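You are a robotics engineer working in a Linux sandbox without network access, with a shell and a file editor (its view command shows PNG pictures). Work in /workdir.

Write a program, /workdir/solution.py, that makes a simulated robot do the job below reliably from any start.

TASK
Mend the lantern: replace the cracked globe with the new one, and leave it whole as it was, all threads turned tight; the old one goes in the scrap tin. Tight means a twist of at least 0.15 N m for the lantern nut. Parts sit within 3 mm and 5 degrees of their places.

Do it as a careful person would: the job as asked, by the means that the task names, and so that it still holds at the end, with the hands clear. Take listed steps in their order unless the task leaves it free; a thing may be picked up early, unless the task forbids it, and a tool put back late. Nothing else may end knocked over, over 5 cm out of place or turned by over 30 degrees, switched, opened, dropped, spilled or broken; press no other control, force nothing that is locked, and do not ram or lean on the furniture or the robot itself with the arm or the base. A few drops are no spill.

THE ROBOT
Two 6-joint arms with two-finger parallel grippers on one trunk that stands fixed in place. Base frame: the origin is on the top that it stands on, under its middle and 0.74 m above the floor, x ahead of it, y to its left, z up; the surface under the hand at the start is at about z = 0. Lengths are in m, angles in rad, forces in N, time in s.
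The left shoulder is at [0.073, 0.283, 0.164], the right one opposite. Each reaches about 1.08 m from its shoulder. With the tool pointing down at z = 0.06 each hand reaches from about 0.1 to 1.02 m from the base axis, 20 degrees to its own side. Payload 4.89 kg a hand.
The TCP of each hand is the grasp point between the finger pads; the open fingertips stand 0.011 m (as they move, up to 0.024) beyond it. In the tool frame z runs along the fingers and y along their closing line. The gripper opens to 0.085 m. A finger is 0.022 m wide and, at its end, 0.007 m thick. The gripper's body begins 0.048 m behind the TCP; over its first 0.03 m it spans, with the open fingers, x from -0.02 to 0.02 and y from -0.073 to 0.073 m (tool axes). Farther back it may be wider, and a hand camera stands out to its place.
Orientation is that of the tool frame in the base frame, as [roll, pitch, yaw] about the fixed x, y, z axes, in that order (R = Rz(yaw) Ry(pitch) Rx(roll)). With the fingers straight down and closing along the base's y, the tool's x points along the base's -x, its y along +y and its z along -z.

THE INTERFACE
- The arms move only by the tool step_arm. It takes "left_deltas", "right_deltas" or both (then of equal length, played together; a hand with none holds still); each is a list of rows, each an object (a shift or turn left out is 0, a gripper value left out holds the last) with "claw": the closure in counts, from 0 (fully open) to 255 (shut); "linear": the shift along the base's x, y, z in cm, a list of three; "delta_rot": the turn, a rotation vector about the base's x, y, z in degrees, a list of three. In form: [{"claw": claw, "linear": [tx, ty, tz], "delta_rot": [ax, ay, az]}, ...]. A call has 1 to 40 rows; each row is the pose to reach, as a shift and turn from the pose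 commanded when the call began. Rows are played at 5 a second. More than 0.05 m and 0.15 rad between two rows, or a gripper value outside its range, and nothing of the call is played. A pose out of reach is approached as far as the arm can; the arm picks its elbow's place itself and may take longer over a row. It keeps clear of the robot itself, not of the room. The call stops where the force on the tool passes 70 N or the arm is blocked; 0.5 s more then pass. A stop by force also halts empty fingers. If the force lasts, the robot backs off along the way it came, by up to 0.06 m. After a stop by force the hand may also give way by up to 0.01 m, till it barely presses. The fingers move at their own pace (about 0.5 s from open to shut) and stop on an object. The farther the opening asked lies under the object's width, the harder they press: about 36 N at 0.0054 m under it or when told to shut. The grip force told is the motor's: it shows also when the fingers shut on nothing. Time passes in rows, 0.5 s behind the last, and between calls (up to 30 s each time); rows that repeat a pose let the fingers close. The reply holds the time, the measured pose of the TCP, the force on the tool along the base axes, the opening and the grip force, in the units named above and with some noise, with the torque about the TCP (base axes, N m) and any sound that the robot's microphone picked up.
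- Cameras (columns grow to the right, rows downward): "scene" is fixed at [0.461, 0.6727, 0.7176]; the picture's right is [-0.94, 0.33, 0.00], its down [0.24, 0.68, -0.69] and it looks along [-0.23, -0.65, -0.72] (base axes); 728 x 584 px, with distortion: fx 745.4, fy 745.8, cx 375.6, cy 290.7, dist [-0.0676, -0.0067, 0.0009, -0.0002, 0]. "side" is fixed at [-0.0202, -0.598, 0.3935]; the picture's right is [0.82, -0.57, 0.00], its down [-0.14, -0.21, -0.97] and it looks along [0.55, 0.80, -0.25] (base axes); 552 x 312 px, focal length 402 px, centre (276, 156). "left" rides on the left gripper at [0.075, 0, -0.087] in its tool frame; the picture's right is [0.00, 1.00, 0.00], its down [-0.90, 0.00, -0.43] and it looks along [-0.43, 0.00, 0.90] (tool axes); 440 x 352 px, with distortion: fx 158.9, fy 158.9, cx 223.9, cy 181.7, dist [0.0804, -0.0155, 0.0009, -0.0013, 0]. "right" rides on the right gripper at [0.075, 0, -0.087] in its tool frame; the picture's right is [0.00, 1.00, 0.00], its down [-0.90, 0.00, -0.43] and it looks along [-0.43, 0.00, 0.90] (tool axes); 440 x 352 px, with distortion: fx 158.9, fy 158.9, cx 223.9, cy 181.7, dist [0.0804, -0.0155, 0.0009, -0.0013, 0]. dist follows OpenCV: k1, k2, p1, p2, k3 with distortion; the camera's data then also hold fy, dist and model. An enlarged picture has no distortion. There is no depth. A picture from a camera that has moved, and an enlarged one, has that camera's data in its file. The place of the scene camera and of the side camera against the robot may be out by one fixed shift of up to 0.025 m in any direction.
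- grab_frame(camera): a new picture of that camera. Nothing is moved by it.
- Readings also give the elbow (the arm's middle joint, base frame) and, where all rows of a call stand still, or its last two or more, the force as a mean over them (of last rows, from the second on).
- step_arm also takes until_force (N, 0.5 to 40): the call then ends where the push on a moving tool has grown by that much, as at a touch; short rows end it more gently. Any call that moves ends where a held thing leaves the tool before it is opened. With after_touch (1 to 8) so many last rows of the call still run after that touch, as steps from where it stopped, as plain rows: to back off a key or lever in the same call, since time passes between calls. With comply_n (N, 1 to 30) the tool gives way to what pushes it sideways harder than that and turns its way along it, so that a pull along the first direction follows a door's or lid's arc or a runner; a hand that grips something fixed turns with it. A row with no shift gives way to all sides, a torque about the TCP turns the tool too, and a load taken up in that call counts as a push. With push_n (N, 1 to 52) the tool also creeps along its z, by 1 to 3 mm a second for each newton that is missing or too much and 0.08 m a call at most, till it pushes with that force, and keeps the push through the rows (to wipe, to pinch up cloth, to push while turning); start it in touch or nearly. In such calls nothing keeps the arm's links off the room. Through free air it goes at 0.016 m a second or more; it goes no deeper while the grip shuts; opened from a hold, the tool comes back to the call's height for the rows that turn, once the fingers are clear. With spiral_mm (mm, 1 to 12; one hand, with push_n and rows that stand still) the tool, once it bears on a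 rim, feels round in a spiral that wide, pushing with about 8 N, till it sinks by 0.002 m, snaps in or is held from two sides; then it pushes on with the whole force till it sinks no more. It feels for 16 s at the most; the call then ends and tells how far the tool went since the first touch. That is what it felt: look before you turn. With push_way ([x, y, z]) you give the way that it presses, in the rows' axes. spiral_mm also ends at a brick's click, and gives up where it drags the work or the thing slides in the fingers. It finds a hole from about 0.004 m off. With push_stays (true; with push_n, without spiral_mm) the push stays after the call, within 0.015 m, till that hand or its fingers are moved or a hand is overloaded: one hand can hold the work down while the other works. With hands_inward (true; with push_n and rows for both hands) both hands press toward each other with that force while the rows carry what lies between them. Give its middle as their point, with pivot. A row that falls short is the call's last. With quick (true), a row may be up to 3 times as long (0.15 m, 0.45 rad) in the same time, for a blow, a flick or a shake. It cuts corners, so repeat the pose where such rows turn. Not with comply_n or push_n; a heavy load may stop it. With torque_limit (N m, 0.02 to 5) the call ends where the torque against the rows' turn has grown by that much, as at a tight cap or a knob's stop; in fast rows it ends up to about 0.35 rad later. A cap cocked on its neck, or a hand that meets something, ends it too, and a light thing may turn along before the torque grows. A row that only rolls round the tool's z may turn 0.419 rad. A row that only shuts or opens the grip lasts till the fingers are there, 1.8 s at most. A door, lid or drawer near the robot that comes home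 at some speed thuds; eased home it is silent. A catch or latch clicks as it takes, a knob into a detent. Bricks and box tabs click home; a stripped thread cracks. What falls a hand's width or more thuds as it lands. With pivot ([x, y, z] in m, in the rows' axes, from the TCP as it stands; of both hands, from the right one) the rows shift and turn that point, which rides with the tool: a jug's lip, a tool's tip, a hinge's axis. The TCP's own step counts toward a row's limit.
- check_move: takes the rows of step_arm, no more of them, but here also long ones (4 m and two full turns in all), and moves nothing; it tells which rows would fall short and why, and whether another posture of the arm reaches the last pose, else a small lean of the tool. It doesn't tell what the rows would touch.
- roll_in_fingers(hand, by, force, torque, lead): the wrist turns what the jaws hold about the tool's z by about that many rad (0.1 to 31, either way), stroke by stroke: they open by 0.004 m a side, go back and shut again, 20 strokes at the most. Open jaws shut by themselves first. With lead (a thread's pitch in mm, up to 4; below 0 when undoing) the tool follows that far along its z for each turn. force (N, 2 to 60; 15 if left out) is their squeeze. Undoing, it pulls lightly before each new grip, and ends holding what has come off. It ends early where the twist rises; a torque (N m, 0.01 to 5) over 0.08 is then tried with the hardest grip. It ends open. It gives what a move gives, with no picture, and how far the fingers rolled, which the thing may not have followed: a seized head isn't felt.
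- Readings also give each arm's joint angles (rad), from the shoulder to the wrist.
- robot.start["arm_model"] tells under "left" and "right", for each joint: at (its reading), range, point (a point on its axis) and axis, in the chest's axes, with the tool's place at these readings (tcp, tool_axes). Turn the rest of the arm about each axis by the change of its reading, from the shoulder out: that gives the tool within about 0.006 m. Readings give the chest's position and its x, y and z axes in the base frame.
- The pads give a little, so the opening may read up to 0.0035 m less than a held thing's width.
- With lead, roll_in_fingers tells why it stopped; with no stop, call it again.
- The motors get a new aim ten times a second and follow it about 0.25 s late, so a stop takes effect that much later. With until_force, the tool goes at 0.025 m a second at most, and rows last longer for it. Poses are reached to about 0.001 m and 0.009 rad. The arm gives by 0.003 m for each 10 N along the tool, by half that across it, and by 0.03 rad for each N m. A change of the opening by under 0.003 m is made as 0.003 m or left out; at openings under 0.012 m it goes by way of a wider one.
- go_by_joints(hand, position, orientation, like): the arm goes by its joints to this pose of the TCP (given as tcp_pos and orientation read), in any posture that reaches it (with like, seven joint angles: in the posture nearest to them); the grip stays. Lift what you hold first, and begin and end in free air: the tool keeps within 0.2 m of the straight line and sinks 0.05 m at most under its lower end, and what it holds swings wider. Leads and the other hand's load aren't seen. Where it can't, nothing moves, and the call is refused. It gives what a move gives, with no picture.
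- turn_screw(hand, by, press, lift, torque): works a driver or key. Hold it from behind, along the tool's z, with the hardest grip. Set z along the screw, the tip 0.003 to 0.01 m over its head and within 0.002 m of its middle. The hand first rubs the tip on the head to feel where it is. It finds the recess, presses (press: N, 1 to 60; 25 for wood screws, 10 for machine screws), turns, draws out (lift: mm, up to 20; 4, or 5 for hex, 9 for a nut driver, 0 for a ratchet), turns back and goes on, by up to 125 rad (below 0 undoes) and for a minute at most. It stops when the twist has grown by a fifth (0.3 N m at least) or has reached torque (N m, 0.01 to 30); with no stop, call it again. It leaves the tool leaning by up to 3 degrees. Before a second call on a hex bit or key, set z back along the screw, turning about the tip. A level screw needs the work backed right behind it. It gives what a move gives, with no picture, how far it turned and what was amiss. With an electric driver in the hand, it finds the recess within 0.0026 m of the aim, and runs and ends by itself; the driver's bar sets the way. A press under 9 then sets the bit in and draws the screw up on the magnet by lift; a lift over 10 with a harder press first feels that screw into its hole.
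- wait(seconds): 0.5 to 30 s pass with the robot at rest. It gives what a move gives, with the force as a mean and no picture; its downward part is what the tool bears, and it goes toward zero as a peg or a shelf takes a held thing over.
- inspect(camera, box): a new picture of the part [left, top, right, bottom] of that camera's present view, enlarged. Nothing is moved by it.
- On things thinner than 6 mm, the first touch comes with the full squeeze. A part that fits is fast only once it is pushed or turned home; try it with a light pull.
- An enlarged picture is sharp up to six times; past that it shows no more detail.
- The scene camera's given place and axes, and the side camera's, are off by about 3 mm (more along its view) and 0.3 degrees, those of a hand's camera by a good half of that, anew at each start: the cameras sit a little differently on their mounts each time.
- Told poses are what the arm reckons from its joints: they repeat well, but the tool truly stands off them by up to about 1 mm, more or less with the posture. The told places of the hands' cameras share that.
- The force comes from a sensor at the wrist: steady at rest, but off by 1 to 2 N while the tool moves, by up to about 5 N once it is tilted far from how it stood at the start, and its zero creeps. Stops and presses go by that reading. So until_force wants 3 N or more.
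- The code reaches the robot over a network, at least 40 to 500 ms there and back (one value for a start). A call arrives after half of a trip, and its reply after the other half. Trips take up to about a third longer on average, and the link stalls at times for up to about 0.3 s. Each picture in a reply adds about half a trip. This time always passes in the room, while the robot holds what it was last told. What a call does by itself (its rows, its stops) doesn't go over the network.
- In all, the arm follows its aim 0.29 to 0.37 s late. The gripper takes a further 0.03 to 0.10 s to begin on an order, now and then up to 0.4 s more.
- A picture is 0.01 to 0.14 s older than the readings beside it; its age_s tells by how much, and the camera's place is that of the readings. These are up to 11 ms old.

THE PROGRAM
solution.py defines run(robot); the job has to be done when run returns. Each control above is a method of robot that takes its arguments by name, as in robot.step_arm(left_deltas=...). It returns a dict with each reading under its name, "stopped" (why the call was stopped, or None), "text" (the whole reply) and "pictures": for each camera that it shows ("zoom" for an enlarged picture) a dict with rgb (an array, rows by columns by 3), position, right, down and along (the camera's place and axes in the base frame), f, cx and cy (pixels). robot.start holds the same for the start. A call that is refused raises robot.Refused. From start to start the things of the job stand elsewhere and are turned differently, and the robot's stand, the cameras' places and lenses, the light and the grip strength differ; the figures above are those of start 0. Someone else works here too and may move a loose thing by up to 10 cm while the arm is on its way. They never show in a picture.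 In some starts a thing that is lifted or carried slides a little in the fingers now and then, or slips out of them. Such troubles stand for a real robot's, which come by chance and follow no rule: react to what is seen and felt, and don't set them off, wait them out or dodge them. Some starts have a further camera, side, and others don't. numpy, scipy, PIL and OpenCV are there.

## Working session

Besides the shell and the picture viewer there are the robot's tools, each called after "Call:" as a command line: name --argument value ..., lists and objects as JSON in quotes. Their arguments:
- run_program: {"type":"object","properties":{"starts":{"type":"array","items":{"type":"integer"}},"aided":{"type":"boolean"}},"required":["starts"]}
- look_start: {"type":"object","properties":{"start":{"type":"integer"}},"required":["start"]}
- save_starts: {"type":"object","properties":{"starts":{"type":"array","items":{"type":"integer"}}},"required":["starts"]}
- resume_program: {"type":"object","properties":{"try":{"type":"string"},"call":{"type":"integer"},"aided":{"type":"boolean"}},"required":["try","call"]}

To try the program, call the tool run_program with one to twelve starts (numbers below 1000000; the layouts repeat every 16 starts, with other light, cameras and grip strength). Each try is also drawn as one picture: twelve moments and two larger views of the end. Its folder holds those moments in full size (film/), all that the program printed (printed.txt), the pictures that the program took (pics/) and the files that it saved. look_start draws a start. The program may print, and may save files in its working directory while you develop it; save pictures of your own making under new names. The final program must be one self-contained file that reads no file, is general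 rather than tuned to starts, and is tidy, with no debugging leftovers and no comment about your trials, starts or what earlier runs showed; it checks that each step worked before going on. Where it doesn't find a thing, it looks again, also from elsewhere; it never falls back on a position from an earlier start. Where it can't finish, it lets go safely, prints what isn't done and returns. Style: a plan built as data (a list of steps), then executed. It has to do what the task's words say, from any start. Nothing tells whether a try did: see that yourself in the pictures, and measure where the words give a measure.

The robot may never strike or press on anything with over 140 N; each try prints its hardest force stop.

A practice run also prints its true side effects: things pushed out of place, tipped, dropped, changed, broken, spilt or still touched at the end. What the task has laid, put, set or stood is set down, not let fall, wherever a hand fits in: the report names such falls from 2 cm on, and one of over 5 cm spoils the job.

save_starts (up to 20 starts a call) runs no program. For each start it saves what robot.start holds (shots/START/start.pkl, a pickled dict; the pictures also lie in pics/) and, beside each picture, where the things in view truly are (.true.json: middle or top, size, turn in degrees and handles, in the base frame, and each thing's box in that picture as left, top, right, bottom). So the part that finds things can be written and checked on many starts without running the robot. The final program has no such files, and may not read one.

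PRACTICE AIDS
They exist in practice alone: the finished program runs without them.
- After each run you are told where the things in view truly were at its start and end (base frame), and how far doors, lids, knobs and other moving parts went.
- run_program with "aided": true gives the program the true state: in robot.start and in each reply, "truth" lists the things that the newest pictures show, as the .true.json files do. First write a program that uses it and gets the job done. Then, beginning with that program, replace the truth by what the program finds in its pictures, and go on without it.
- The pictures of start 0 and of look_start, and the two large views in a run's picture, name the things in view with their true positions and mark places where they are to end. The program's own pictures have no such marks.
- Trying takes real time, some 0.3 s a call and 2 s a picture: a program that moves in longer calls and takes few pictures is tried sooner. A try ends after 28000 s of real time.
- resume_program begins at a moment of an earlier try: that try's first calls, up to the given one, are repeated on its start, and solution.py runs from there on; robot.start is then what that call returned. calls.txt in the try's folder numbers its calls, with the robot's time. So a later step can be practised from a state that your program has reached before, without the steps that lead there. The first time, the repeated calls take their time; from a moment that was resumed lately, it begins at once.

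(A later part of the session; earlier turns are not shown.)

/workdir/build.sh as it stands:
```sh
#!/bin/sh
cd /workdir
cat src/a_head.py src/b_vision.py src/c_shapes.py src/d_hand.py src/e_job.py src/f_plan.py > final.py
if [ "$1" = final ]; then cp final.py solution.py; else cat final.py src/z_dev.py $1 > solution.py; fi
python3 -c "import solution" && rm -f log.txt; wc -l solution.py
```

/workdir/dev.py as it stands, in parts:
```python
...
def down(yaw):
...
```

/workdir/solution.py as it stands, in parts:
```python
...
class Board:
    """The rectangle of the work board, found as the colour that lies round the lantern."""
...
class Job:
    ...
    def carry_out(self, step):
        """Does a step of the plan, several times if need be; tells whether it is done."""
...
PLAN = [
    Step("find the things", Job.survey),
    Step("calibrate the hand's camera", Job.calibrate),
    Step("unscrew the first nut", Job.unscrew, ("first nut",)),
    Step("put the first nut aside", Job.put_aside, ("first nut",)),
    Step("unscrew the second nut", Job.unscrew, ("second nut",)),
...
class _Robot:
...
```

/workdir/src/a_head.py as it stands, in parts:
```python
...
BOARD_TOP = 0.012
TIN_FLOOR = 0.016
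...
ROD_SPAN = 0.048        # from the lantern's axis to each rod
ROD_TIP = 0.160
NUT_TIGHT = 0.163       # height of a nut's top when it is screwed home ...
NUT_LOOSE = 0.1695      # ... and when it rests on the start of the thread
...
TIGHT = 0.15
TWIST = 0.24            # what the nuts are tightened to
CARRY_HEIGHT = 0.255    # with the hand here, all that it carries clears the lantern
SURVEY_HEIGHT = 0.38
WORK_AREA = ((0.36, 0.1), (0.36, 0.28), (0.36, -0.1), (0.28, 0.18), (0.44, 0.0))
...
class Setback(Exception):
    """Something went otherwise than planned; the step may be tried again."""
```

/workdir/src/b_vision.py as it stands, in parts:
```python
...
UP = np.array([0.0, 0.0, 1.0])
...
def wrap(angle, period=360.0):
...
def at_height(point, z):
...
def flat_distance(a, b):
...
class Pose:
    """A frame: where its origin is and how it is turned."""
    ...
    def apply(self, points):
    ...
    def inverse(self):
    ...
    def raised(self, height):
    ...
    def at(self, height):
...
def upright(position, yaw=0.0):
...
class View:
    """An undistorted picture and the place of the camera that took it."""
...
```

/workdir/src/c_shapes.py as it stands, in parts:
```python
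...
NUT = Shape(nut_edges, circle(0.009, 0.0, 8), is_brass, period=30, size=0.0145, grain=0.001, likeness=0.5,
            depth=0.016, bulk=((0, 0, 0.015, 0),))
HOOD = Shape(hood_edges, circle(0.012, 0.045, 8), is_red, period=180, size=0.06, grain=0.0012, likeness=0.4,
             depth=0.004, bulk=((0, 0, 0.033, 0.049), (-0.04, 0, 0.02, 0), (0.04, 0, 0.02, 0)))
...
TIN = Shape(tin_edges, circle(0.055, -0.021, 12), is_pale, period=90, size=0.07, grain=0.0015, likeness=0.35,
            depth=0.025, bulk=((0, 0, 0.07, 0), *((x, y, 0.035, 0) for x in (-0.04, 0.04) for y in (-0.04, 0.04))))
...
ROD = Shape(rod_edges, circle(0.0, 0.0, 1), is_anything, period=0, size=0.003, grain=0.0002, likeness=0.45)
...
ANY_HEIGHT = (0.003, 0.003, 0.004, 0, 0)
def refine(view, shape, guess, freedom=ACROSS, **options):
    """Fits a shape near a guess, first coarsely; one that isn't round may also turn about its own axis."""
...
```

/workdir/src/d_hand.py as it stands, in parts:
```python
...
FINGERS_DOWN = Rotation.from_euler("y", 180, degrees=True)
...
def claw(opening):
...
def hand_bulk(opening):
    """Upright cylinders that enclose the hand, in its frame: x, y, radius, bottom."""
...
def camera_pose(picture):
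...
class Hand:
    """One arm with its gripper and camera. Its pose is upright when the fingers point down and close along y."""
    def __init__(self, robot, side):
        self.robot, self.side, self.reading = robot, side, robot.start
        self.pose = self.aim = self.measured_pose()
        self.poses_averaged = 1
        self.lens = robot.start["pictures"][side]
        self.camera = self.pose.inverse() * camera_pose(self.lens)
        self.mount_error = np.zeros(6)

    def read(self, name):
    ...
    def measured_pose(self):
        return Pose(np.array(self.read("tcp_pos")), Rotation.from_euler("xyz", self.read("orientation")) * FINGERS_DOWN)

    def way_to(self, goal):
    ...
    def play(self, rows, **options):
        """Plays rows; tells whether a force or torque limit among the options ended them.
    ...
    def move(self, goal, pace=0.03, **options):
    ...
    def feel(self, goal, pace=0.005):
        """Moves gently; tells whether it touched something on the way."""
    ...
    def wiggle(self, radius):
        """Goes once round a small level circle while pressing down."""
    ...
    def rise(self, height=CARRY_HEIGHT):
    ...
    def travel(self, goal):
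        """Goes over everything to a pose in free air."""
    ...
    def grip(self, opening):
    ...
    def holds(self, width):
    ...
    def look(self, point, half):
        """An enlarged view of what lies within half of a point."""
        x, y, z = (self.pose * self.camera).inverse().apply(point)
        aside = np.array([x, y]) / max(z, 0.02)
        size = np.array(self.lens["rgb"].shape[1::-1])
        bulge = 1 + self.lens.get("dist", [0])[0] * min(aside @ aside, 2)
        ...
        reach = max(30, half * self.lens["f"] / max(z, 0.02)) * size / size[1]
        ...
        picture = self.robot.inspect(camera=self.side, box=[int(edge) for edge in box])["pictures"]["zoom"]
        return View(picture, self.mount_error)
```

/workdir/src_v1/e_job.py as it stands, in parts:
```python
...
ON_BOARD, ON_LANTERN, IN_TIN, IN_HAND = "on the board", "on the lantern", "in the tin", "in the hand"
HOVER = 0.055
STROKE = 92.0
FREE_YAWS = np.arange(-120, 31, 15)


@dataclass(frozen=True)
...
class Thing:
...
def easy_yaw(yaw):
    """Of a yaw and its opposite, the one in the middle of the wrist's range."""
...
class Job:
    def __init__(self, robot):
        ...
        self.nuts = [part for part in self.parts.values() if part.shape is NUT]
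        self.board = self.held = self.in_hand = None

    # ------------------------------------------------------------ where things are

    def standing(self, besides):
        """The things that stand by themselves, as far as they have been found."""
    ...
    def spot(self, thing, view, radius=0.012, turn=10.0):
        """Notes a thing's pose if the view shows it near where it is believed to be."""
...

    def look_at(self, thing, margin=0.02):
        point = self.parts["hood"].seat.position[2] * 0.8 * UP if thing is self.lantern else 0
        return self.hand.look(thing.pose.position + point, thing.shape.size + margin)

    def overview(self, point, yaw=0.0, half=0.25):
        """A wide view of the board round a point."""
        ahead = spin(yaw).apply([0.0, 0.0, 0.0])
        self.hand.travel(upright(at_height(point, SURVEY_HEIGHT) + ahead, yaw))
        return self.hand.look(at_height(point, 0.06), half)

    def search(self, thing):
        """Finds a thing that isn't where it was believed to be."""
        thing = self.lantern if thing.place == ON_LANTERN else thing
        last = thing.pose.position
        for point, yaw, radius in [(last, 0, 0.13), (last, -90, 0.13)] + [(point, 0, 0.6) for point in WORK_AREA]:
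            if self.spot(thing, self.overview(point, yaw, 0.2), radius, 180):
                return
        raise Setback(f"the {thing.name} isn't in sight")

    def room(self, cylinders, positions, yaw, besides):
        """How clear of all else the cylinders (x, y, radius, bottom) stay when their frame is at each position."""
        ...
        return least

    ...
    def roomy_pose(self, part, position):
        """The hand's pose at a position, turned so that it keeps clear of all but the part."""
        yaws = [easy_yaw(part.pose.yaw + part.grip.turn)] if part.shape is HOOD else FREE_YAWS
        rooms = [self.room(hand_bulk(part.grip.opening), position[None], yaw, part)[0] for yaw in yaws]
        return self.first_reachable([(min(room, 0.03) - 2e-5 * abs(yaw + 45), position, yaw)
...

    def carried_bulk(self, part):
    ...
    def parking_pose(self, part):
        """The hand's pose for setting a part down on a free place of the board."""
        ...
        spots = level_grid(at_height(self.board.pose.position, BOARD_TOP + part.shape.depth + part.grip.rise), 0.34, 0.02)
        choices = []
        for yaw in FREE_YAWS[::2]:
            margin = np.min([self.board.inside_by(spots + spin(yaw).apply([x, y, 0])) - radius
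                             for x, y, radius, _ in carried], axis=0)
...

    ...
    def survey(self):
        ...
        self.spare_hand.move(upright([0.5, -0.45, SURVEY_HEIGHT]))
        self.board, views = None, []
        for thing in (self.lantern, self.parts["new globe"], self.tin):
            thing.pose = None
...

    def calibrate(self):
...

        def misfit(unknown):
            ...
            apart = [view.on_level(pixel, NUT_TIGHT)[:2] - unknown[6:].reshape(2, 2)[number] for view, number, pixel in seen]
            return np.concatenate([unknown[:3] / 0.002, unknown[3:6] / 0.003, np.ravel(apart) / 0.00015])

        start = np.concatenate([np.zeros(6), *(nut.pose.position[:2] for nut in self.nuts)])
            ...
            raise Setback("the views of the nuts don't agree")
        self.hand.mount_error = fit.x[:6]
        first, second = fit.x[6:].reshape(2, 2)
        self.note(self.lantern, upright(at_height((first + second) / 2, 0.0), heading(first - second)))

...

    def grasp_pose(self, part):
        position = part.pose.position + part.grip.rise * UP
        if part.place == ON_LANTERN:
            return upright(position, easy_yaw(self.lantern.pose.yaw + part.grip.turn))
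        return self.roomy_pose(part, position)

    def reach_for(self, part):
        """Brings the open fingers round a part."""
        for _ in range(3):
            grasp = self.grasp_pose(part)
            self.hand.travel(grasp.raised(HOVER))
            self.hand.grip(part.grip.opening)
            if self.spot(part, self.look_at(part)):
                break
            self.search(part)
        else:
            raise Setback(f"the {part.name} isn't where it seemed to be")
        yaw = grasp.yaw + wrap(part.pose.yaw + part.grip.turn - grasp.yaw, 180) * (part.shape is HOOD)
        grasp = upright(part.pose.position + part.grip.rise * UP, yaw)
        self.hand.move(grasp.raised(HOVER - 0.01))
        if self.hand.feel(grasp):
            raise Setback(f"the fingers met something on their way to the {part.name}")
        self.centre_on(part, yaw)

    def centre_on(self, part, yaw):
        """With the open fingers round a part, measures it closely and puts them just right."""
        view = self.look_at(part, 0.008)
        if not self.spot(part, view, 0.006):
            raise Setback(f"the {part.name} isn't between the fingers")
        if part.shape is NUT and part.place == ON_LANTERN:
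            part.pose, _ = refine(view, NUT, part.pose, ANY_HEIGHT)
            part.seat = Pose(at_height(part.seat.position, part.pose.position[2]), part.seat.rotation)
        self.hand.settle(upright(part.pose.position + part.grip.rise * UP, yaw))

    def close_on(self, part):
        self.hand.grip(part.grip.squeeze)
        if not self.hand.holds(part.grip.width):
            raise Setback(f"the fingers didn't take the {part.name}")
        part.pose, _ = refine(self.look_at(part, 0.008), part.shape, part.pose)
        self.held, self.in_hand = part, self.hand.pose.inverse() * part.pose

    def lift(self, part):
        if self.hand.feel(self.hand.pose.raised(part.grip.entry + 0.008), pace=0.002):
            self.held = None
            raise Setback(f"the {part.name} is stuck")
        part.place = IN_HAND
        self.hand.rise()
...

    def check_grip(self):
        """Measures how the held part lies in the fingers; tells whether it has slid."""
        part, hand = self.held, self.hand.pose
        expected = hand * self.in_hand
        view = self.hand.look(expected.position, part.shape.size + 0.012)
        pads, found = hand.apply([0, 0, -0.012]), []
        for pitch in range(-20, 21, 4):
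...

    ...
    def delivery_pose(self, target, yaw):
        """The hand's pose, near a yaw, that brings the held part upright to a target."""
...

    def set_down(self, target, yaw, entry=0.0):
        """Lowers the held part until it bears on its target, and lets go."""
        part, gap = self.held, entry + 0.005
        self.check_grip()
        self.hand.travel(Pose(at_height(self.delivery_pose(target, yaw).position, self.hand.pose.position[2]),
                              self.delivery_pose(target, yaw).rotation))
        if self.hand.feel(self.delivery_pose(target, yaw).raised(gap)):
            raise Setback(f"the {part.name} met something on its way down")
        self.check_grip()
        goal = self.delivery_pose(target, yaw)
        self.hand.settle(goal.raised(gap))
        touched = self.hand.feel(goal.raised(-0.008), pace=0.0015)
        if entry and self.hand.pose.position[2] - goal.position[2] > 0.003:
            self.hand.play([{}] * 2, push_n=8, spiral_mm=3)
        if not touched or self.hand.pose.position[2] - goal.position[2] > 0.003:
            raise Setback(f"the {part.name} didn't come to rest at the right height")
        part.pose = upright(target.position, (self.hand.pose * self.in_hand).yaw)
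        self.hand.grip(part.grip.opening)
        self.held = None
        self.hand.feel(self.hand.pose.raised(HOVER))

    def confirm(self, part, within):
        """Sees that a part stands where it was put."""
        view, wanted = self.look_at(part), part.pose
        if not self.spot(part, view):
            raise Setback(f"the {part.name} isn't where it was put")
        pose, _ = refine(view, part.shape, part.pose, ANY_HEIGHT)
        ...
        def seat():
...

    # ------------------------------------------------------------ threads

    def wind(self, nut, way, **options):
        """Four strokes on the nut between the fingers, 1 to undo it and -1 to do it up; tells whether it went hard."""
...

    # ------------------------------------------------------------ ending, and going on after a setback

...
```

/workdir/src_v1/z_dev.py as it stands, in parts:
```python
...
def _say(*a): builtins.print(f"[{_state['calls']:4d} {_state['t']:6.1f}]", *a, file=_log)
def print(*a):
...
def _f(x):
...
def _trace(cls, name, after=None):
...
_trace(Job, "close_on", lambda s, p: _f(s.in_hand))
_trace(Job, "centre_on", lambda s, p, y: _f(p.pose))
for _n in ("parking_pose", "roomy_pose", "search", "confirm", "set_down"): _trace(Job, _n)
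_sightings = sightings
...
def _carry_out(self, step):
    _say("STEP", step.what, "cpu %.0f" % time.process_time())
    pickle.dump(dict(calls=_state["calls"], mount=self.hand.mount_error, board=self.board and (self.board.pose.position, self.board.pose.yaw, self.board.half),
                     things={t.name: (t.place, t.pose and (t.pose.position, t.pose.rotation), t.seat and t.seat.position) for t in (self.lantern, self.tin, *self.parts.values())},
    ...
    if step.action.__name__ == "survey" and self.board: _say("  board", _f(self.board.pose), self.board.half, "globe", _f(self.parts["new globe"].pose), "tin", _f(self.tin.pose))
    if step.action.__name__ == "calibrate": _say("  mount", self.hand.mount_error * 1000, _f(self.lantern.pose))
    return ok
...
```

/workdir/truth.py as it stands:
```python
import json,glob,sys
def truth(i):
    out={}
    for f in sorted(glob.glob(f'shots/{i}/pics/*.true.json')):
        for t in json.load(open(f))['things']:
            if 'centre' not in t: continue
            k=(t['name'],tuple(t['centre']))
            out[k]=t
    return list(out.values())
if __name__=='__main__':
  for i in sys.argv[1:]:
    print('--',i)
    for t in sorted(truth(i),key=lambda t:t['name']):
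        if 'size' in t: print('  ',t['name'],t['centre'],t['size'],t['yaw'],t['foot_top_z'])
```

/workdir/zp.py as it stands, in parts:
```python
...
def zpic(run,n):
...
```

```bash
cd /workdir && cat > t_x.py <<'E'
from t_lib import *
exec(open('src/d_hand.py').read())
from zp import zpic
import re,json
run='011_start3'
s=pickle.load(open('shots/3/start.pkl','rb'))
p0=Pose(np.array(s['left_tcp_pos']),Rotation.from_euler('xyz',s['left_orientation'])*FINGERS_DOWN)
cam=p0.inverse()*camera_pose(s['pictures']['left']); print(cam.position)
last=None;D=[]
for l in open(f'runs/{run}/log.txt'):
    m=re.search(r'arm \d+ (\{.*\})? \[(.*?)\] yaw (\S+)',l)
    if m: last=np.array([float(x) for x in m[2].split(',')]); ll=l
    m=re.search(r'picture (\d+) ',l)
    if m:
        h=camera_pose(zpic(run,int(m[1])))*cam.inverse(); D.append(h.position-last)
        if np.linalg.norm(D[-1])>0.0005: print(m[1],D[-1]*1000,round(h.tilt,2),ll[:70])
D=np.array(D)*1000; print(D.mean(0),D.std(0))
E
python3 t_x.py | tail -30
```

```text
97 [ 0.0695  1.0476 -0.1718] 0.06 [ 424  737.2]    arm 11 {'until_force': 4.0} [0.458, 0.3453, 0.0946] y
98 [ 0.0026  1.019  -0.263 ] 0.05 [ 426  739.5]    arm 2  [0.4579, 0.3452, 0.0946] yaw -74.6 F [0.6, -0.
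99 [0.577  1.0754 0.0705] 0.22 [ 430  747.5]    arm 7  [0.3816, 0.1918, 0.2549] yaw -105.0 F [0.0, 0.
100 [0.6105 1.1925 0.0489] 0.22 [ 430  747.5]    arm 7  [0.3816, 0.1918, 0.2549] yaw -105.0 F [0.0, 0.
101 [0.6013 1.1803 0.0484] 0.21 [ 434  754.6]    arm 23 {'until_force': 4.0} [0.39, 0.2107, 0.149] yaw
102 [0.4194 1.066  0.3387] 0.15 [ 438  762.4]    arm 12 {'until_force': 4.0} [0.3897, 0.2102, 0.1894] 
107 [ 0.3826 -0.0775  0.7423] 0.12 [ 457  790.9]    arm 7  [0.4152, 0.2059, 0.2541] yaw -11.8 F [0.1, 0.7
111 [-0.1932  0.4982 -0.0908] 0.3 [ 478  819.7]    arm 10 {'until_force': 4.0} [0.3344, 0.3652, 0.0431] 
112 [ 0.2559  0.7614 -0.417 ] 0.08 [ 481  822.4]    arm 2  [0.3339, 0.3651, 0.042] yaw -45.1 F [0.0, -0.1
113 [ 0.1763  1.3647 -0.204 ] 0.32 [ 485  831.4]    arm 10  [0.3756, 0.1383, 0.2547] yaw -101.9 F [0.5, 0
114 [ 0.3503  1.1219 -0.1307] 0.36 [ 487  832.9]    arm 3  [0.3804, 0.1649, 0.2286] yaw -101.8 F [0.1, -0
115 [ 0.3407  1.1275 -0.1337] 0.36 [ 487  832.9]    arm 3  [0.3804, 0.1649, 0.2286] yaw -101.8 F [0.1, -0
116 [0.3424 1.1799 0.2488] 0.21 [ 490  835.7]    arm 8 {'until_force': 4.0} [0.3803, 0.1631, 0.1947] y
117 [ 0.6235  1.0964 -0.0967] 0.85 [ 495  859.2]    arm 12 {'until_force': 4.0} [0.3741, 0.1552, 0.2306] 
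118 [ 0.4284  1.2782 -0.1125] 0.33 [ 501  865.5]    arm 2  [0.3727, 0.1515, 0.2394] yaw -101.5 F [-0.1, 0
119 [ 0.3422  1.3663 -0.3184] 0.39 [ 504  869.6]    arm 11 {'until_force': 4.0} [0.3733, 0.1515, 0.1838] 
120 [ 0.4112  1.2094 -0.2897] 0.21 [ 510  875.6]    arm 2  [0.3722, 0.1523, 0.1847] yaw -101.5 F [-0.1, 0
121 [ 0.3301  1.1775 -0.3326] 0.16 [ 517  883.2]    arm 2  [0.372, 0.1515, 0.2402] yaw -101.5 F [0.1, 0.6
122 [ 0.7619  1.213  -0.333 ] 0.04 [ 520  887.1]    arm 10 {'until_force': 4.0} [0.3728, 0.1525, 0.1848] 
123 [0.2858 1.4292 0.1105] 0.13 [ 526  892.9]    arm 2  [0.373, 0.1512, 0.1841] yaw -102.0 F [-1.9, -1
124 [0.2513 1.2974 0.2003] 0.11 [ 533  900.4]    arm 2  [0.373, 0.1507, 0.2397] yaw -101.5 F [0.4, 0.0
125 [ 0.5882  1.2168 -0.3224] 0.09 [ 536  904.5]    arm 11 {'until_force': 4.0} [0.373, 0.1506, 0.1847] y
126 [ 0.0721  1.3077 -0.0942] 0.15 [ 542  910.3]    arm 2  [0.3729, 0.1504, 0.1835] yaw -101.5 F [0.6, 0.
127 [ 0.7234  1.2756 -0.1787] 0.35 [ 549  917.8]    arm 2  [0.3724, 0.1506, 0.2396] yaw -101.6 F [1.7, 0.
128 [ 0.6166  1.3306 -0.3035] 0.17 [ 552  921.7]    arm 10 {'until_force': 4.0} [0.3734, 0.1498, 0.1843] 
129 [ 0.832   1.3389 -0.2474] 0.2 [ 558  927.5]    arm 2  [0.3732, 0.15, 0.1839] yaw -101.5 F [-2.0, -1.
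130 [0.4371 1.4441 0.0473] 0.18 [ 565  935.3]    arm 2  [0.3743, 0.1494, 0.2396] yaw -101.5 F [0.8, 0.
131 [ 0.6681  1.2593 -0.2279] 0.2 [ 568  939.2]    arm 10 {'until_force': 4.0} [0.3738, 0.1502, 0.1842] 
132 [ 0.6346  1.1624 -0.0519] 0.09 [ 574  945.0]    arm 2  [0.3728, 0.1498, 0.184] yaw -101.5 F [0.8, 0.1
[ 0.407   0.6339 -0.104 ] [0.4163 0.6547 0.1774]
```

```bash
cd /workdir && cat >> t_x.py <<'E'
print('---')
for run,st in (('011_start3',3),('011_start0',0)):
  R=[]
  for l in open(f'runs/{run}/log.txt'):
    m=re.search(r'arm \d+ (\{.*\})? \[(.*?)\] yaw (\S+)',l)
    if m: last=np.array([float(x) for x in m[2].split(',')]); ll=l
    m=re.search(r'picture (\d+) ',l)
    if m:
        c=camera_pose(zpic(run,int(m[1]))); rot=c.rotation*cam.rotation.inv()
        R.append(rot.inv().apply(c.position-last))
  R=np.array(R)*1000; print(run,R.mean(0),R.std(0)); print(R[::12])
  s=pickle.load(open(f'shots/{st}/start.pkl','rb')); p0=Pose(np.array(s['left_tcp_pos']),Rotation.from_euler('xyz',s['left_orientation'])*FINGERS_DOWN)
  print((p0.inverse()*camera_pose(s['pictures']['left'])).position*1000, s['left_orientation'], s['pictures']['left']['position'], open(f'runs/{run}/pics/000_left.json').read()[:60])
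E
python3 t_x.py | sed -n '/---/,$p'
```

```text
---
011_start3 [-75.224    0.5095  87.3961] [0.7081 0.3782 0.1774]
[[-74.1995   0.5801  87.6   ]
 [-76.3085   0.2335  87.5284]
 [-75.8585   0.8736  87.5845]
 [-75.7991   0.7246  87.073 ]
 [-74.462   -0.0333  87.3251]
 [-75.5788   0.7523  87.0559]
 [-75.6484   0.7706  87.2549]
 [-74.2918   0.3802  87.5367]
 [-75.4908   0.8383  87.3275]
 [-74.4955   0.6657  87.4009]
 [-75.7192   0.5805  87.1669]]
[-74.4997   0.4923  87.5003] [-3.141, 0.0, -3.141] [0.3727 0.5724 0.4832] {"position": [0.3727, 0.5724, 0.4832], "right": [0.0002, 1.0
011_start0 [-74.67    -0.3461  87.4679] [0.3361 0.2298 0.1402]
[[-75.6635  -0.2591  87.3461]
 [-74.3773  -0.4145  87.3882]
 [-75.0303  -0.3606  87.2797]
 [-74.6188  -0.4252  87.2766]
 [-74.4954  -0.4799  87.5966]
 [-74.5743  -0.7055  87.5184]
 [-74.5185  -0.1398  87.4065]
 [-74.5676  -0.262   87.4752]]
[-75.8746   0.1196  87.1485] [3.142, -0.002, 3.141] [0.4442 0.3302 0.47  ] {"position": [0.4442, 0.3302, 0.47], "right": [-0.001, 1.0, 
```

```bash
cd /workdir && cat >> t_x.py <<'E'
print('+++')
for run,st in (('011_start3',3),('011_start0',0)):
  A=[];b=[];Y=[]
  for l in open(f'runs/{run}/log.txt'):
    m=re.search(r'arm \d+ (\{.*\})? \[(.*?)\] yaw (\S+)',l)
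    if m: last=np.array([float(x) for x in m[2].split(',')]); ll=l; yaw=float(m[3])
    m=re.search(r'picture (\d+) ',l)
    if m:
        c=camera_pose(zpic(run,int(m[1]))); rot=c.rotation*cam.rotation.inv()
        A.append(np.hstack([rot.as_matrix()[:2,:2],np.eye(2)])); b.append((c.position-last)[:2]); Y.append((yaw,*last))
  x=np.linalg.lstsq(np.vstack(A),np.concatenate(b),rcond=None)[0]; r=(np.vstack(A)@x-np.concatenate(b)).reshape(-1,2)*1000
  print(run,x*1000,r.std(0))
  for k in range(0,len(r),7): print('  ',np.array(Y[k]),r[k])
E
python3 t_x.py | sed -n '/+++/,$p'
```

```text
+++
011_start3 [-75.1614   0.0397   0.8473   0.4575] [0.3301 0.3535]
   [0.     0.36   0.0996 0.3799] [-0.1141 -0.0694]
   [-75.       0.3865   0.2176   0.2996] [ 0.1495 -0.5555]
   [-150.6       0.3783    0.1671    0.1801] [0.2091 0.0895]
   [-119.8       0.334     0.3657    0.2548] [0.2876 0.1873]
   [-151.        0.3973    0.2559    0.1789] [ 0.4027 -0.2372]
   [-104.8       0.3997    0.2576    0.2396] [0.1607 0.3477]
   [30.2     0.2726  0.326   0.0483] [-0.5635 -0.2282]
   [30.1     0.2742  0.3267  0.2548] [0.0548 0.3059]
   [-75.       0.2539  -0.1134   0.0972] [-0.0928  0.1345]
   [-14.9      0.3881   0.2157   0.2503] [-0.2063 -0.0907]
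   [-104.9       0.3879    0.2166    0.1903] [ 0.2861 -0.3117]
   [-45.       0.3688  -0.0038   0.255 ] [0.0461 0.0505]
   [-0.      0.3539  0.0142  0.3801] [-0.214   0.4614]
   [-44.4      0.3687  -0.0034   0.2543] [-0.3569  0.6394]
   [-105.        0.3816    0.1918    0.2549] [-0.3138  0.2616]
   [-11.8      0.4152   0.2059   0.2541] [-0.0229  0.0411]
   [-101.9       0.3756    0.1383    0.2547] [0.3793 0.3165]
   [-101.5       0.3722    0.1523    0.1847] [ 0.4369 -0.091 ]
   [-101.6       0.3724    0.1506    0.2396] [0.1906 0.2971]
011_start0 [-74.953    0.1318  -0.6996  -0.0164] [0.2673 0.2835]
   [-0.      0.3597  0.1005  0.3802] [-0.0527  0.4411]
   [-74.9      0.3421   0.101    0.3   ] [-0.0696 -0.0633]
   [-132.7       0.3442    0.0515    0.178 ] [-0.2405  0.1409]
   [-132.7       0.3398    0.05      0.1824] [-0.2127 -0.1931]
   [-132.5       0.3379    0.0498    0.1823] [-0.0605 -0.0566]
   [-132.4       0.3347    0.0489    0.1824] [-0.0773  0.3498]
   [-132.6       0.3327    0.0489    0.1828] [ 0.2729 -0.3794]
   [-132.9       0.329     0.0486    0.1829] [-0.3039  0.1144]
   [-132.6       0.3273    0.0484    0.1825] [0.2993 0.0882]
   [-132.7       0.3223    0.0475    0.1827] [ 0.2118 -0.215 ]
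   [-132.5       0.3204    0.0474    0.1821] [-0.2303  0.0154]
   [-132.8       0.3182    0.0471    0.1827] [0.1646 0.0431]
   [-132.6       0.3161    0.0473    0.1824] [-0.1231  0.0171]
   [-132.6       0.3116    0.0465    0.1829] [ 0.5432 -0.0524]
```

```bash
cd /workdir && python3 - <<'E'
p='src/d_hand.py'; s=open(p).read()
s=s.replace('''        self.robot, self.side, self.reading = robot, side, robot.start
        self.pose''','''        self.robot, self.side, self.reading = robot, side, robot.start
        self.reading_error, self.looks = np.zeros(3), []
        self.pose''')
s=s.replace('''        return Pose(np.array(self.read("tcp_pos")), Rotation.from_euler("xyz", self.read("orientation")) * FINGERS_DOWN)
''','''        return Pose(self.read("tcp_pos") - self.reading_error,
                    Rotation.from_euler("xyz", self.read("orientation")) * FINGERS_DOWN)
''')
s=s.replace('''        return View(picture, self.mount_error)
''','''        self.pose = camera_pose(picture) * self.camera.inverse()
        self.looks.append((self.pose.rotation, picture["position"] - self.read("tcp_pos")))
        return View(picture, self.mount_error)

    def align(self):
        """Makes the told places of the tool and of the camera agree, from the looks taken at several turns."""
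        terms = np.vstack([np.hstack([rotation.as_matrix(), -np.eye(3)]) for rotation, _ in self.looks])
        gaps = np.concatenate([apart - rotation.apply(self.camera.position) for rotation, apart in self.looks])
        change = np.linalg.solve(terms.T @ terms + 0.05 * np.eye(6), terms.T @ gaps)
        self.camera, self.reading_error = Pose(self.camera.position + change[:3], self.camera.rotation), change[3:]
        self.pose = self.aim = self.measured_pose()
        self.poses_averaged = 1
''')
open(p,'w').write(s)

p='src/e_job.py'; s=open(p).read()
def sub(a,b,new):
    global s
    i=s.index(a); j=s.index(b,i); s=s[:i]+new+s[j:]
def rep(a,b):
    global s
    assert s.count(a)==1,(a,s.count(a)); s=s.replace(a,b)
rep('''        self.board = self.held = self.in_hand = None
''','''        self.board = self.held = self.in_hand = None
        self.tried_places = []
''')
sub('    def look_at(self','    def room(self','''    def look_at(self, thing, margin=0.02):
        middle = at_height(thing.pose.position, 0.12) if thing is self.lantern else thing.pose.position
        return self.hand.look(middle, thing.shape.size + margin)

    def overview(self, point, yaw=0.0, half=0.25):
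        """A wide view of the board round a point."""
        self.hand.travel(upright(at_height(point, SURVEY_HEIGHT), yaw))
        return self.hand.look(at_height(point, 0.06), half)

    def search(self, thing):
        """Finds a thing from high up: near where it was believed to be, or else anywhere."""
        thing = self.lantern if thing.place == ON_LANTERN else thing
        last = thing.pose.position
        for point, yaw, radius in [(last, 0, 0.13), (last, -90, 0.13)] + [(point, 0, 0.6) for point in WORK_AREA]:
            view = self.overview(point, yaw, 0.2)
            if self.spot(thing, view) or self.spot(thing, view, radius, 180):
                return
        raise Setback(f"the {thing.name} isn't in sight")

''')
rep('''        yaws = [easy_yaw(part.pose.yaw + part.grip.turn)] if part.shape is HOOD else FREE_YAWS
''','''        yaws = FREE_YAWS
        if part.shape.period:
            yaws = np.unique(yaws + wrap(part.pose.yaw + part.grip.turn - yaws, part.shape.period).round())
            yaws = yaws[np.abs(yaws + 45) <= 90]
''')
rep('''        choices = []
        for yaw in FREE_YAWS[::2]:
''','''        for place in self.tried_places:
            spots = spots[np.linalg.norm((spots - place)[:, :2], axis=1) > 0.04]
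        choices = []
        for yaw in FREE_YAWS[::2]:
''')
rep('''        self.board, views = None, []
''','''        self.board = None
''')
rep('''            return np.concatenate([unknown[:3] / 0.002, unknown[3:6] / 0.003, np.ravel(apart) / 0.00015])
''','''            span = np.linalg.norm(unknown[6:8] - unknown[8:]) - 2 * ROD_SPAN
            return np.concatenate([unknown[:3] / 0.002, unknown[3:6] / 0.003, np.ravel(apart) / 0.00015, [span / 0.00003]])
''')
rep('''        self.hand.mount_error = fit.x[:6]
''','''        self.hand.mount_error = fit.x[:6]
        self.hand.align()
''')
sub('    def reach_for(self','    def check_grip(self','''    def reach_for(self, part):
        """Brings the open fingers round a part."""
        for _ in range(3):
            grasp = self.grasp_pose(part)
            self.hand.travel(grasp.raised(HOVER))
            self.hand.grip(part.grip.opening)
            if self.spot(part, self.look_at(part)):
                break
            self.search(part)
        else:
            raise Setback(f"the {part.name} isn't where it seemed to be")
        yaw = grasp.yaw
        if part.shape.period:
            yaw += wrap(part.pose.yaw + part.grip.turn - yaw, part.shape.period)
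        self.hand.move(self.round_part(part, yaw).raised(HOVER - 0.01))
        if self.hand.feel(self.round_part(part, yaw)):
            raise Setback(f"the fingers met something on their way to the {part.name}")
        self.centre_on(part, yaw)

    @staticmethod
    def round_part(part, yaw):
        return upright(part.pose.position + part.grip.rise * UP, yaw)

    def measure(self, part):
        """Measures the part between the fingers; of a nut on its rod also the height."""
        view = self.look_at(part, 0.008)
        if not self.spot(part, view, 0.006):
            raise Setback(f"the {part.name} isn't between the fingers")
        if part.shape is NUT and part.place == ON_LANTERN:
            part.pose, _ = refine(view, NUT, part.pose, ANY_HEIGHT)
            part.seat = part.seat.at(part.pose.position[2])

    def centre_on(self, part, yaw):
        self.measure(part)
        self.hand.move(self.round_part(part, yaw))

    def close_on(self, part):
        self.hand.grip(part.grip.squeeze)
        if not self.hand.holds(part.grip.width):
            raise Setback(f"the fingers didn't take the {part.name}")
        part.pose, _ = refine(self.look_at(part, 0.008), part.shape, part.pose)
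        self.held, self.in_hand = part, self.hand.pose.inverse() * part.pose

    def lift(self, part):
        if self.hand.feel(self.hand.aim.raised(part.grip.entry + 0.008), pace=0.002):
            self.held = None
            raise Setback(f"the {part.name} is stuck")
        part.place = IN_HAND
        self.hand.rise()

    def pick_up(self, part):
        if self.held is not part:
            self.reach_for(part)
            self.close_on(part)
            self.lift(part)

''')
rep('''        part, hand = self.held, self.hand.pose
        expected = hand * self.in_hand
        view = self.hand.look(expected.position, part.shape.size + 0.012)
''','''        part = self.held
        view = self.hand.look(self.hand.pose.apply(self.in_hand.position), part.shape.size + 0.012)
        hand, expected = self.hand.pose, self.hand.pose * self.in_hand
''')
sub('    def set_down(self','    def confirm(self','''    def set_down(self, target, yaw, entry=0.0):
        """Lowers the held part until it bears on its target, and lets go; entry is the depth of a close seat."""
        part, gap = self.held, entry + 0.005
        self.check_grip()
        self.hand.travel(self.delivery_pose(target, yaw).at(self.hand.aim.position[2]))
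        if self.hand.feel(self.delivery_pose(target, yaw).raised(gap)):
            raise Setback(f"the {part.name} met something on its way down")
        self.check_grip()
        goal = self.delivery_pose(target, yaw)
        self.hand.move(goal.raised(gap))
        touched = self.hand.feel(goal.raised(-0.008), pace=0.0015)

        def too_high():
            return self.hand.pose.position[2] - goal.position[2] > 0.003

        for radius in WIGGLES if entry else ():
            if too_high():
                self.hand.wiggle(radius)
        if not touched or too_high():
            raise Setback(f"the {part.name} didn't come to rest at the right height")
        part.pose = upright((self.hand.pose * self.in_hand).at(target.position[2]).position, (self.hand.pose * self.in_hand).yaw)
        self.hand.grip(part.grip.opening)
        self.held = None
        self.hand.feel(self.hand.aim.raised(HOVER))

''')
sub('    def confirm(self','    # ------------------------------------------------------------ threads','''    def stands_at(self, part, position, within):
        """Looks whether a part stands upright at a position."""
        view = self.look_at(part)
        if not self.spot(part, view):
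            return False
        pose, _ = refine(view, part.shape, part.pose, ANY_HEIGHT)
        return flat_distance(part.pose.position, position) < within and abs(pose.position[2] - position[2]) < 0.004

    def free_place(self, part):
        """Takes the held part over a free place of the board; returns the hand's pose for setting it down."""
        for _ in range(3):
            goal = self.parking_pose(part)
            self.hand.travel(goal.at(CARRY_HEIGHT))
            view = self.hand.look(goal.position, 0.2)
            for thing in self.standing(self.lantern):
                if flat_distance(thing.pose.position, goal.position) < 0.2 and not self.spot(thing, view):
                    self.spot(thing, view, 0.11, 180)
            bulk = hand_bulk(part.grip.opening) + self.carried_bulk(part)
            if self.room(bulk, goal.position[None], goal.yaw, part)[0] > 0.004:
                return goal
        raise Setback("the board has no free place")

    def put_aside(self, part):
        """Sets a part down on a free place of the board."""
        if part.place != ON_BOARD:
            self.pick_up(part)
            goal = self.free_place(part)
            self.tried_places.append(goal.position)
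            self.set_down(upright(goal.position - part.grip.rise * UP, goal.yaw - part.grip.turn), goal.yaw)
            part.place = ON_BOARD
            if self.stands_at(part, part.pose.position, 0.01):
                return
        self.search(part)

    def discard(self, part):
        """Stands a part in the scrap tin."""
        if part.place != IN_TIN:
            self.pick_up(part)
            self.search(self.tin)
            middle = at_height(self.tin.pose.position, TIN_FLOOR + part.shape.depth)
            self.set_down(upright(middle), self.roomy_pose(part, middle + part.grip.rise * UP).yaw)
            part.place = IN_TIN
        self.search(self.tin)
        self.search(part)
        if np.abs(self.tin.pose.inverse().apply(part.pose.position)[:2]).max() > TIN.size - part.shape.size:
            part.place, part.pose = ON_BOARD, part.pose.at(BOARD_TOP + part.shape.depth)
            raise Setback(f"the {part.name} stands outside the tin")

    def hover_over_seat(self, part):
        """Measures the lantern from where the hand doesn't hide it."""
        for _ in range(3):
            over = self.round_part(replace(part, pose=self.lantern.pose * part.seat), self.working_yaw(part))
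            self.hand.travel(over.at(CARRY_HEIGHT) * upright([0.025, 0, 0]))
            if self.spot(self.lantern, self.look_at(self.lantern)):
                return
            self.search(self.lantern)
        raise Setback("the lantern isn't where it seemed to be")

    def fit(self, part):
        """Sets a part into its seat on the lantern."""
        if part.place != ON_LANTERN:
            self.pick_up(part)
            self.hover_over_seat(part)
            if part.shape is NUT:
                part.seat = part.seat.at(NUT_LOOSE)
            target = self.lantern.pose * part.seat
            if part.shape is NUT:
                self.hand.move(upright(at_height(target.position, 0.228), self.working_yaw(part)))
                rod = Thing("rod", ROD, ON_LANTERN, pose=target.at(ROD_TIP))
                if not self.spot(rod, self.look_at(rod), 0.0025):
                    raise Setback("the rod's tip isn't in sight")
                target = rod.pose.at(NUT_LOOSE)
            self.set_down(target, self.working_yaw(part), part.grip.entry)
            part.place = ON_LANTERN
        self.hover_over_seat(part)
        if not self.stands_at(part, self.lantern.pose.apply(part.seat.position), 0.003):
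            raise Setback(f"the {part.name} doesn't sit right")

''')
rep('''    def grasp_pose(self, part):
        position = part.pose.position + part.grip.rise * UP
        if part.place == ON_LANTERN:
            return upright(position, easy_yaw(self.lantern.pose.yaw + part.grip.turn))
        return self.roomy_pose(part, position)
''','''    def working_yaw(self, part):
        """The hand's yaw at which the fingers have room round a part on the lantern."""
        return easy_yaw(self.lantern.pose.yaw + part.grip.turn)

    def grasp_pose(self, part):
        if part.place == ON_LANTERN:
            return self.round_part(part, self.working_yaw(part))
        return self.roomy_pose(part, part.pose.position + part.grip.rise * UP)
''')
sub('    def wind(self','    # ------------------------------------------------------------ ending','''    def take_stance(self, nut, way):
        """With the fingers round a nut, turns the hand back to where a stroke begins."""
        yaw = self.lantern.pose.yaw - way * STROKE / 2
        self.hand.move(upright(self.hand.aim.position, yaw))
        self.centre_on(nut, yaw)

    def wind(self, nut, way, **options):
        """Four strokes on a nut, 1 to undo it and -1 to do it up; tells whether it went hard.

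        The hand keeps its place where it can, as each new centring would walk the light lantern along.
        """
        wanted = self.round_part(nut, self.hand.aim.yaw)
        if flat_distance(wanted.position, self.hand.aim.position) > 0.0025:
            self.hand.move(wanted)
        elif abs(wanted.position[2] - self.hand.aim.position[2]) > 0.0012:
            self.hand.move(self.hand.aim.at(wanted.position[2]))
        turns = [{"delta_rot": [0, 0, angle]} for angle in np.linspace(0, way * STROKE, 5)]
        stroke = [{"claw": claw(0.024)}, *turns[1:], {**turns[-1], "claw": claw(nut.grip.opening)}, *turns[-2::-1]]
        went_hard = self.hand.play(4 * stroke, **options)
        if went_hard:
            self.hand.grip(nut.grip.opening)
        self.measure(nut)
        return went_hard

    def unscrew(self, nut):
        """Unscrews a nut and lifts it off its rod."""
        if nut.place != ON_LANTERN:
            return
        self.hover_over_seat(nut)
        self.reach_for(nut)
        self.take_stance(nut, 1)
        for _ in range(10):
            nearly_off = nut.pose.position[2] > NUT_LOOSE - 0.0007
            self.wind(nut, 1)
            if nearly_off:
                break
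        yaw = self.lantern.pose.yaw + wrap(nut.pose.yaw - self.lantern.pose.yaw, NUT.period)
        self.hand.move(upright(self.hand.aim.position, yaw))
        self.centre_on(nut, yaw)
        self.close_on(nut)
        self.lift(nut)

    def screw_down(self, nut):
        """Runs a nut down its thread until it meets the hood."""
        self.hover_over_seat(nut)
        self.reach_for(nut)
        self.take_stance(nut, -1)
        for _ in range(12):
            if self.wind(nut, -1, torque_limit=0.12):
                break
        if nut.pose.position[2] > NUT_TIGHT + 0.0012:
            raise Setback(f"the {nut.name} isn't down on the hood")

    def tighten(self, nut):
        """Turns a nut on in small steps until the wrist feels the twist that is wanted."""
        self.hover_over_seat(nut)
        self.reach_for(nut)
        most = 0.0
        for _ in range(4):
            self.take_stance(nut, -1)
            idle = self.hand.read("moment")[2]
            self.hand.grip(0.0)
            for _ in range(30):
                self.hand.play([{"delta_rot": [0, 0, -2.5]}] * 3)
                most = max(most, self.hand.read("moment")[2] - idle)
                if most >= TWIST:
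                    break
            self.hand.grip(nut.grip.opening)
            if most >= 1.3 * TIGHT:
                print(f"The {nut.name} took a twist of {most:.2f} N m.")
                return
        raise Setback(f"the {nut.name} took a twist of only {most:.2f} N m")

''')
rep("FREE_YAWS = np.arange(-120, 31, 15)\n","FREE_YAWS = np.arange(-120, 31, 15)\nWIGGLES = (0.0007, 0.0013, 0.002)\n")
open(p,'w').write(s)

p='src/z_dev.py'; s=open(p).read()
s=s.replace('''("parking_pose", "roomy_pose", "search", "confirm", "set_down")''','''("parking_pose", "roomy_pose", "search", "stands_at", "set_down")''')
s=s.replace('''_trace(Job, "centre_on", lambda s, p, y: _f(p.pose))''','''_trace(Job, "measure", lambda s, p: _f(p.pose))
_look = Hand.look
def _look2(self, *a):
    v = _look(self, *a); _say("    aim", _f(self.aim), "cam-aim", np.round((self.pose.position - self.aim.position) * 1000, 1), "read-aim", np.round((self.measured_pose().position - self.aim.position) * 1000, 1), self.poses_averaged); return v
Hand.look = _look2''')
s=s.replace('''_say("  mount", self.hand.mount_error * 1000,''','''_say("  mount", self.hand.mount_error * 1000, self.hand.camera.position * 1000, self.hand.reading_error * 1000,''')
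s=s.replace('''mount=self.hand.mount_error, board''','''mount=self.hand.mount_error, camera=(self.hand.camera.position, self.hand.camera.rotation), reading_error=self.hand.reading_error, board''')
open(p,'w').write(s)
E
./build.sh; python3 - <<'E'
import pickle
print(pickle.load(open('/workdir/runs/011_start3/state_03.pkl','rb')))
E
sed -n 168,176p runs/011_start3/log.txt | cut -c1-200
```

```text
1183 solution.py
{'calls': 93, 'mount': array([-0.00169087,  0.00242254, -0.00018671,  0.00483923, -0.00020811,
        0.0002717 ]), 'board': (array([0.35412863, 0.14661819, 0.012     ]), -3.1945953369140625, array([0.12963754, 0.30846867])), 'things': {'lantern': ('on the board', (array([0.38797441, 0.21594868, 0.        ]), Rotation.from_matrix(array([[-0.25649542,  0.96654545,  0.        ],
                            [-0.96654545, -0.25649542, -0.        ],
                            [-0.        ,  0.        ,  1.        ]]))), None), 'scrap tin': ('on the board', (array([0.35158721, 0.01656006, 0.037     ]), Rotation.from_matrix(array([[ 9.69680414e-01,  2.44376542e-01, -9.73402070e-18],
                            [-2.44376542e-01,  9.69680414e-01,  1.98756929e-17],
                            [ 1.42960423e-17, -1.68943038e-17,  1.00000000e+00]]))), None), 'first nut': ('in the hand', (array([0.3798602 , 0.16177786, 0.17004797]), Rotation.from_matrix(array([[ 1.43059476e-01,  9.89714093e-01,  6.84746971e-16],
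                            [-9.89714093e-01,  1.43059476e-01,  3.08329571e-15],
                            [ 2.95362168e-15, -1.11879840e-15,  1.00000000e+00]]))), array([0.048     , 0.        , 0.17004797])), 'second nut': ('on the lantern', (array([0.40028619, 0.26234286, 0.163     ]), Rotation.from_matrix(array([[-0.25649542,  0.96654545,  0.        ],
                            [-0.96654545, -0.25649542, -0.        ],
                            [-0.        ,  0.        ,  1.        ]]))), array([-0.048,  0.   ,  0.163])), 'hood': ('on the lantern', (array([0.38797441, 0.21594868, 0.1476    ]), Rotation.from_matrix(array([[-0.25649542,  0.96654545,  0.        ],
                            [-0.96654545, -0.25649542, -0.        ],
                            [-0.        ,  0.        ,  1.        ]]))), array([0.    , 0.    , 0.1476])), 'cracked globe': ('on the lantern', (array([0.38797441, 0.21594868, 0.142     ]), Rotation.from_matrix(array([[-0.25649542,  0.96654545,  0.        ],
                            [-0.96654545, -0.25649542, -0.        ],
                            [-0.        ,  0.        ,  1.        ]]))), array([0.   , 0.   , 0.142])), 'new globe': ('on the board', (array([0.45665904, 0.3469969 , 0.102     ]), Rotation.from_matrix(array([[ 1.00000000e+00,  5.80957441e-21, -7.36782041e-17],
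                            [-5.80957441e-21,  1.00000000e+00,  1.48669110e-17],
                            [ 7.36782041e-17, -1.48669110e-17,  1.00000000e+00]]))), array([0.   , 0.   , 0.142]))}, 'held': ('first nut', array([-0.00027338,  0.00073582, -0.01395087]), Rotation.from_matrix(array([[ 9.18174578e-01, -3.96176026e-01, -3.03278453e-15],
                            [ 3.96175524e-01,  9.18173414e-01, -1.59265292e-03],
                            [ 6.30970904e-04,  1.46233342e-03,  9.99998732e-01]])))}
[  90  184.9]       TRUE lantern nut [0.379, 0.161, 0.162] yaw -36.0 tilt 0 [0.153, 0.17]
[  90  184.9]       TRUE cracked globe [0.387, 0.208, 0.097] yaw -100.0 tilt 0 [0.052, 0.142]
[  91  184.9]    picture 20 [186, 181, 261, 241]
[  91  184.9]   close_on first nut -> None ([-0.0003  0.0007 -0.014 ] y23.3 t0.1)
[  92  187.4]    arm 9 {'until_force': 4.0} [0.3794, 0.1623, 0.1991] yaw -105.1 F [0.3, -0.5, -0.3] Mz -0.01 w 0.0269 g 21.5  
[  92  187.4]       TRUE lantern nut [0.379, 0.161, 0.176] yaw -36.0 tilt 0 [0.168, 0.184]
[  93  189.1]    arm 5  [0.3793, 0.1623, 0.2544] yaw -105.1 F [0.7, 0.2, 0.3] Mz 0.0 w 0.0269 g 21.5  
[  93  189.1]       TRUE lantern nut [0.379, 0.161, 0.232] yaw -36.0 tilt 0 [0.224, 0.24]
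[  93  189.1] STEP put the first nut aside cpu 14
```

```bash
cd /workdir && cat > mk_resume.py <<'E'
"""usage: mk_resume.py RUN STATE_NO [test.py] -> builds solution.py that goes on from that plan step"""
import sys,base64,pickle,os
run,no=sys.argv[1],int(sys.argv[2])
raw=open(f'runs/{run}/state_{no:02d}.pkl','rb').read()
print('calls',pickle.loads(raw)['calls'])
code=f'''
import base64
_S = pickle.loads(base64.b64decode({base64.b64encode(raw)!r}))
def _load(robot):
    r = _Robot(robot)
    start = dict(robot.wait(seconds=0.5)); start["pictures"] = {{c: robot.grab_frame(camera=c)["pictures"][c] for c in ("left", "right")}}
    r.start = start
    job = Job(r); job.hand.mount_error = _S["mount"]
    if "camera" in _S: job.hand.camera = Pose(*_S["camera"]); job.hand.reading_error = _S["reading_error"]
    job.hand.pose = job.hand.aim = job.hand.measured_pose()
    job.board = Board.__new__(Board); job.board.pose = upright(*_S["board"][:2]); job.board.half = _S["board"][2]
    for t in (job.lantern, job.tin, *job.parts.values()):
        place, pose, seat = _S["things"][t.name]; t.place = place; t.pose = pose and Pose(*pose)
        if seat is not None: t.seat = upright(seat)
    if _S["held"]: job.held = job.parts[_S["held"][0]]; job.in_hand = Pose(*_S["held"][1:])
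    return job
def _go(job):
    for step in PLAN[{no}:]:
        if not job.carry_out(step): print("FAILED", step.what); return
    print("DONE")
'''
if len(sys.argv)>3: code+=open(sys.argv[3]).read()
code+='''
def run(robot):
    try: _go(_load(robot))
    except Exception: _say(traceback.format_exc()); raise
'''
open('src/x_resume.py','w').write(code); os.system('./build.sh src/x_resume.py')
E
cat > x_insert.py <<'E'
def _go(job):
    nut = job.parts["first nut"]; hand = job.hand
    hand.mount_error = np.array([-1.7298, 2.5307, 0.4217, 5.5362, -0.0357, 0.3486]) / 1000
    for off in ([0.001, 0], [0, -0.0015], [-0.0015, 0.0015]):
        job.hover_over_seat(nut)
        target = job.lantern.pose * nut.seat
        hand.move(upright(at_height(target.position, 0.228), job.working_yaw(nut)))
        rod = Thing("rod", ROD, ON_LANTERN, pose=target.at(ROD_TIP))
        job.spot(rod, job.look_at(rod), 0.0025)
        job.check_grip()
        goal = job.delivery_pose(upright(at_height(rod.pose.position, NUT_LOOSE) + [*off, 0]), job.working_yaw(nut))
        _say("OFFSET", off, _f(goal))
        hand.feel(goal.raised(0.0115)); hand.feel(goal.raised(-0.008), pace=0.0015)
        for radius in WIGGLES:
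            if hand.pose.position[2] - goal.position[2] > 0.003: hand.wiggle(radius)
        job.check_grip()
        if hand.feel(hand.aim.raised(0.015), pace=0.002): _say("STUCK"); hand.grip(0.038); job.held = None; nut.place = ON_LANTERN; hand.rise(); break
        hand.rise()
    for step in PLAN[10:12] + PLAN[14:15]:
        if not job.carry_out(step): print("FAILED", step.what); return
    hand.rise()
E
python3 mk_resume.py 011_start3 3 x_insert.py
```

```text
1228 solution.py
calls 93
```

Call:
resume_program --try "011_start3" --call 93 --aided true

```text
start 3: the program ran to its end; ended at 346 s after 76 calls; force stops 0; side effects: none; picture: runs/012_start3/film.png
truly, at the start (base frame, m): lantern tank middle [0.387, 0.216, 0.086], turned -105.0 degrees; globe middle [0.457, 0.345, 0.057], turned 139.0 degrees; lantern hood middle [0.387, 0.216, 0.17], turned -105.0 degrees; lantern nut middle [0.4, 0.262, 0.155], turned -105.0 degrees; lantern nut middle [0.375, 0.169, 0.155], turned -105.0 degrees; cracked globe middle [0.387, 0.216, 0.097], turned -105.0 degrees; scrap tin top [0.352, 0.014, 0.016], turned -14.0 degrees; lantern leaflet middle [0.646, 0.052, 0.133], turned -91.0 degrees; scrap tin middle [0.352, 0.014, 0.025], turned -14.0 degrees; lantern work board middle [0.355, 0.144, 0.006], turned -93.0 degrees; left sixth garden window middle [0.88, -0.068, 0.229], turned to 0.0 degrees (shut 0.0, open 70.0)
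truly, at the end (base frame, m): lantern tank middle [0.388, 0.204, 0.086], turned -99.0 degrees; globe middle [0.457, 0.345, 0.057], turned 139.0 degrees; lantern hood middle [0.388, 0.204, 0.17], turned -99.0 degrees; lantern nut middle [0.395, 0.251, 0.155], turned -99.0 degrees; lantern nut middle [0.381, 0.157, 0.155], turned -54.0 degrees; cracked globe middle [0.389, 0.204, 0.097], turned -98.0 degrees; scrap tin top [0.352, 0.014, 0.016], turned -14.0 degrees; lantern work board middle [0.355, 0.144, 0.006], turned -93.0 degrees; scrap tin middle [0.352, 0.014, 0.025], turned -14.0 degrees; lantern leaflet middle [0.646, 0.052, 0.133], turned -91.0 degrees; right sixth garden window middle [0.88, -0.582, 0.229], turned to 0.0 degrees (shut 0.0, open 70.0)
truly, parts that move: left sixth garden window turns from 0 (shut) to 70 (open) degrees: 0 at the start, 0 to 0 on the way, 0 at the end; right sixth garden window turns from 0 (shut) to 70 (open) degrees: 0 at the start, 0 to 0 on the way, 0 at the end
[72] The first nut took a twist of 0.31 N m.
```

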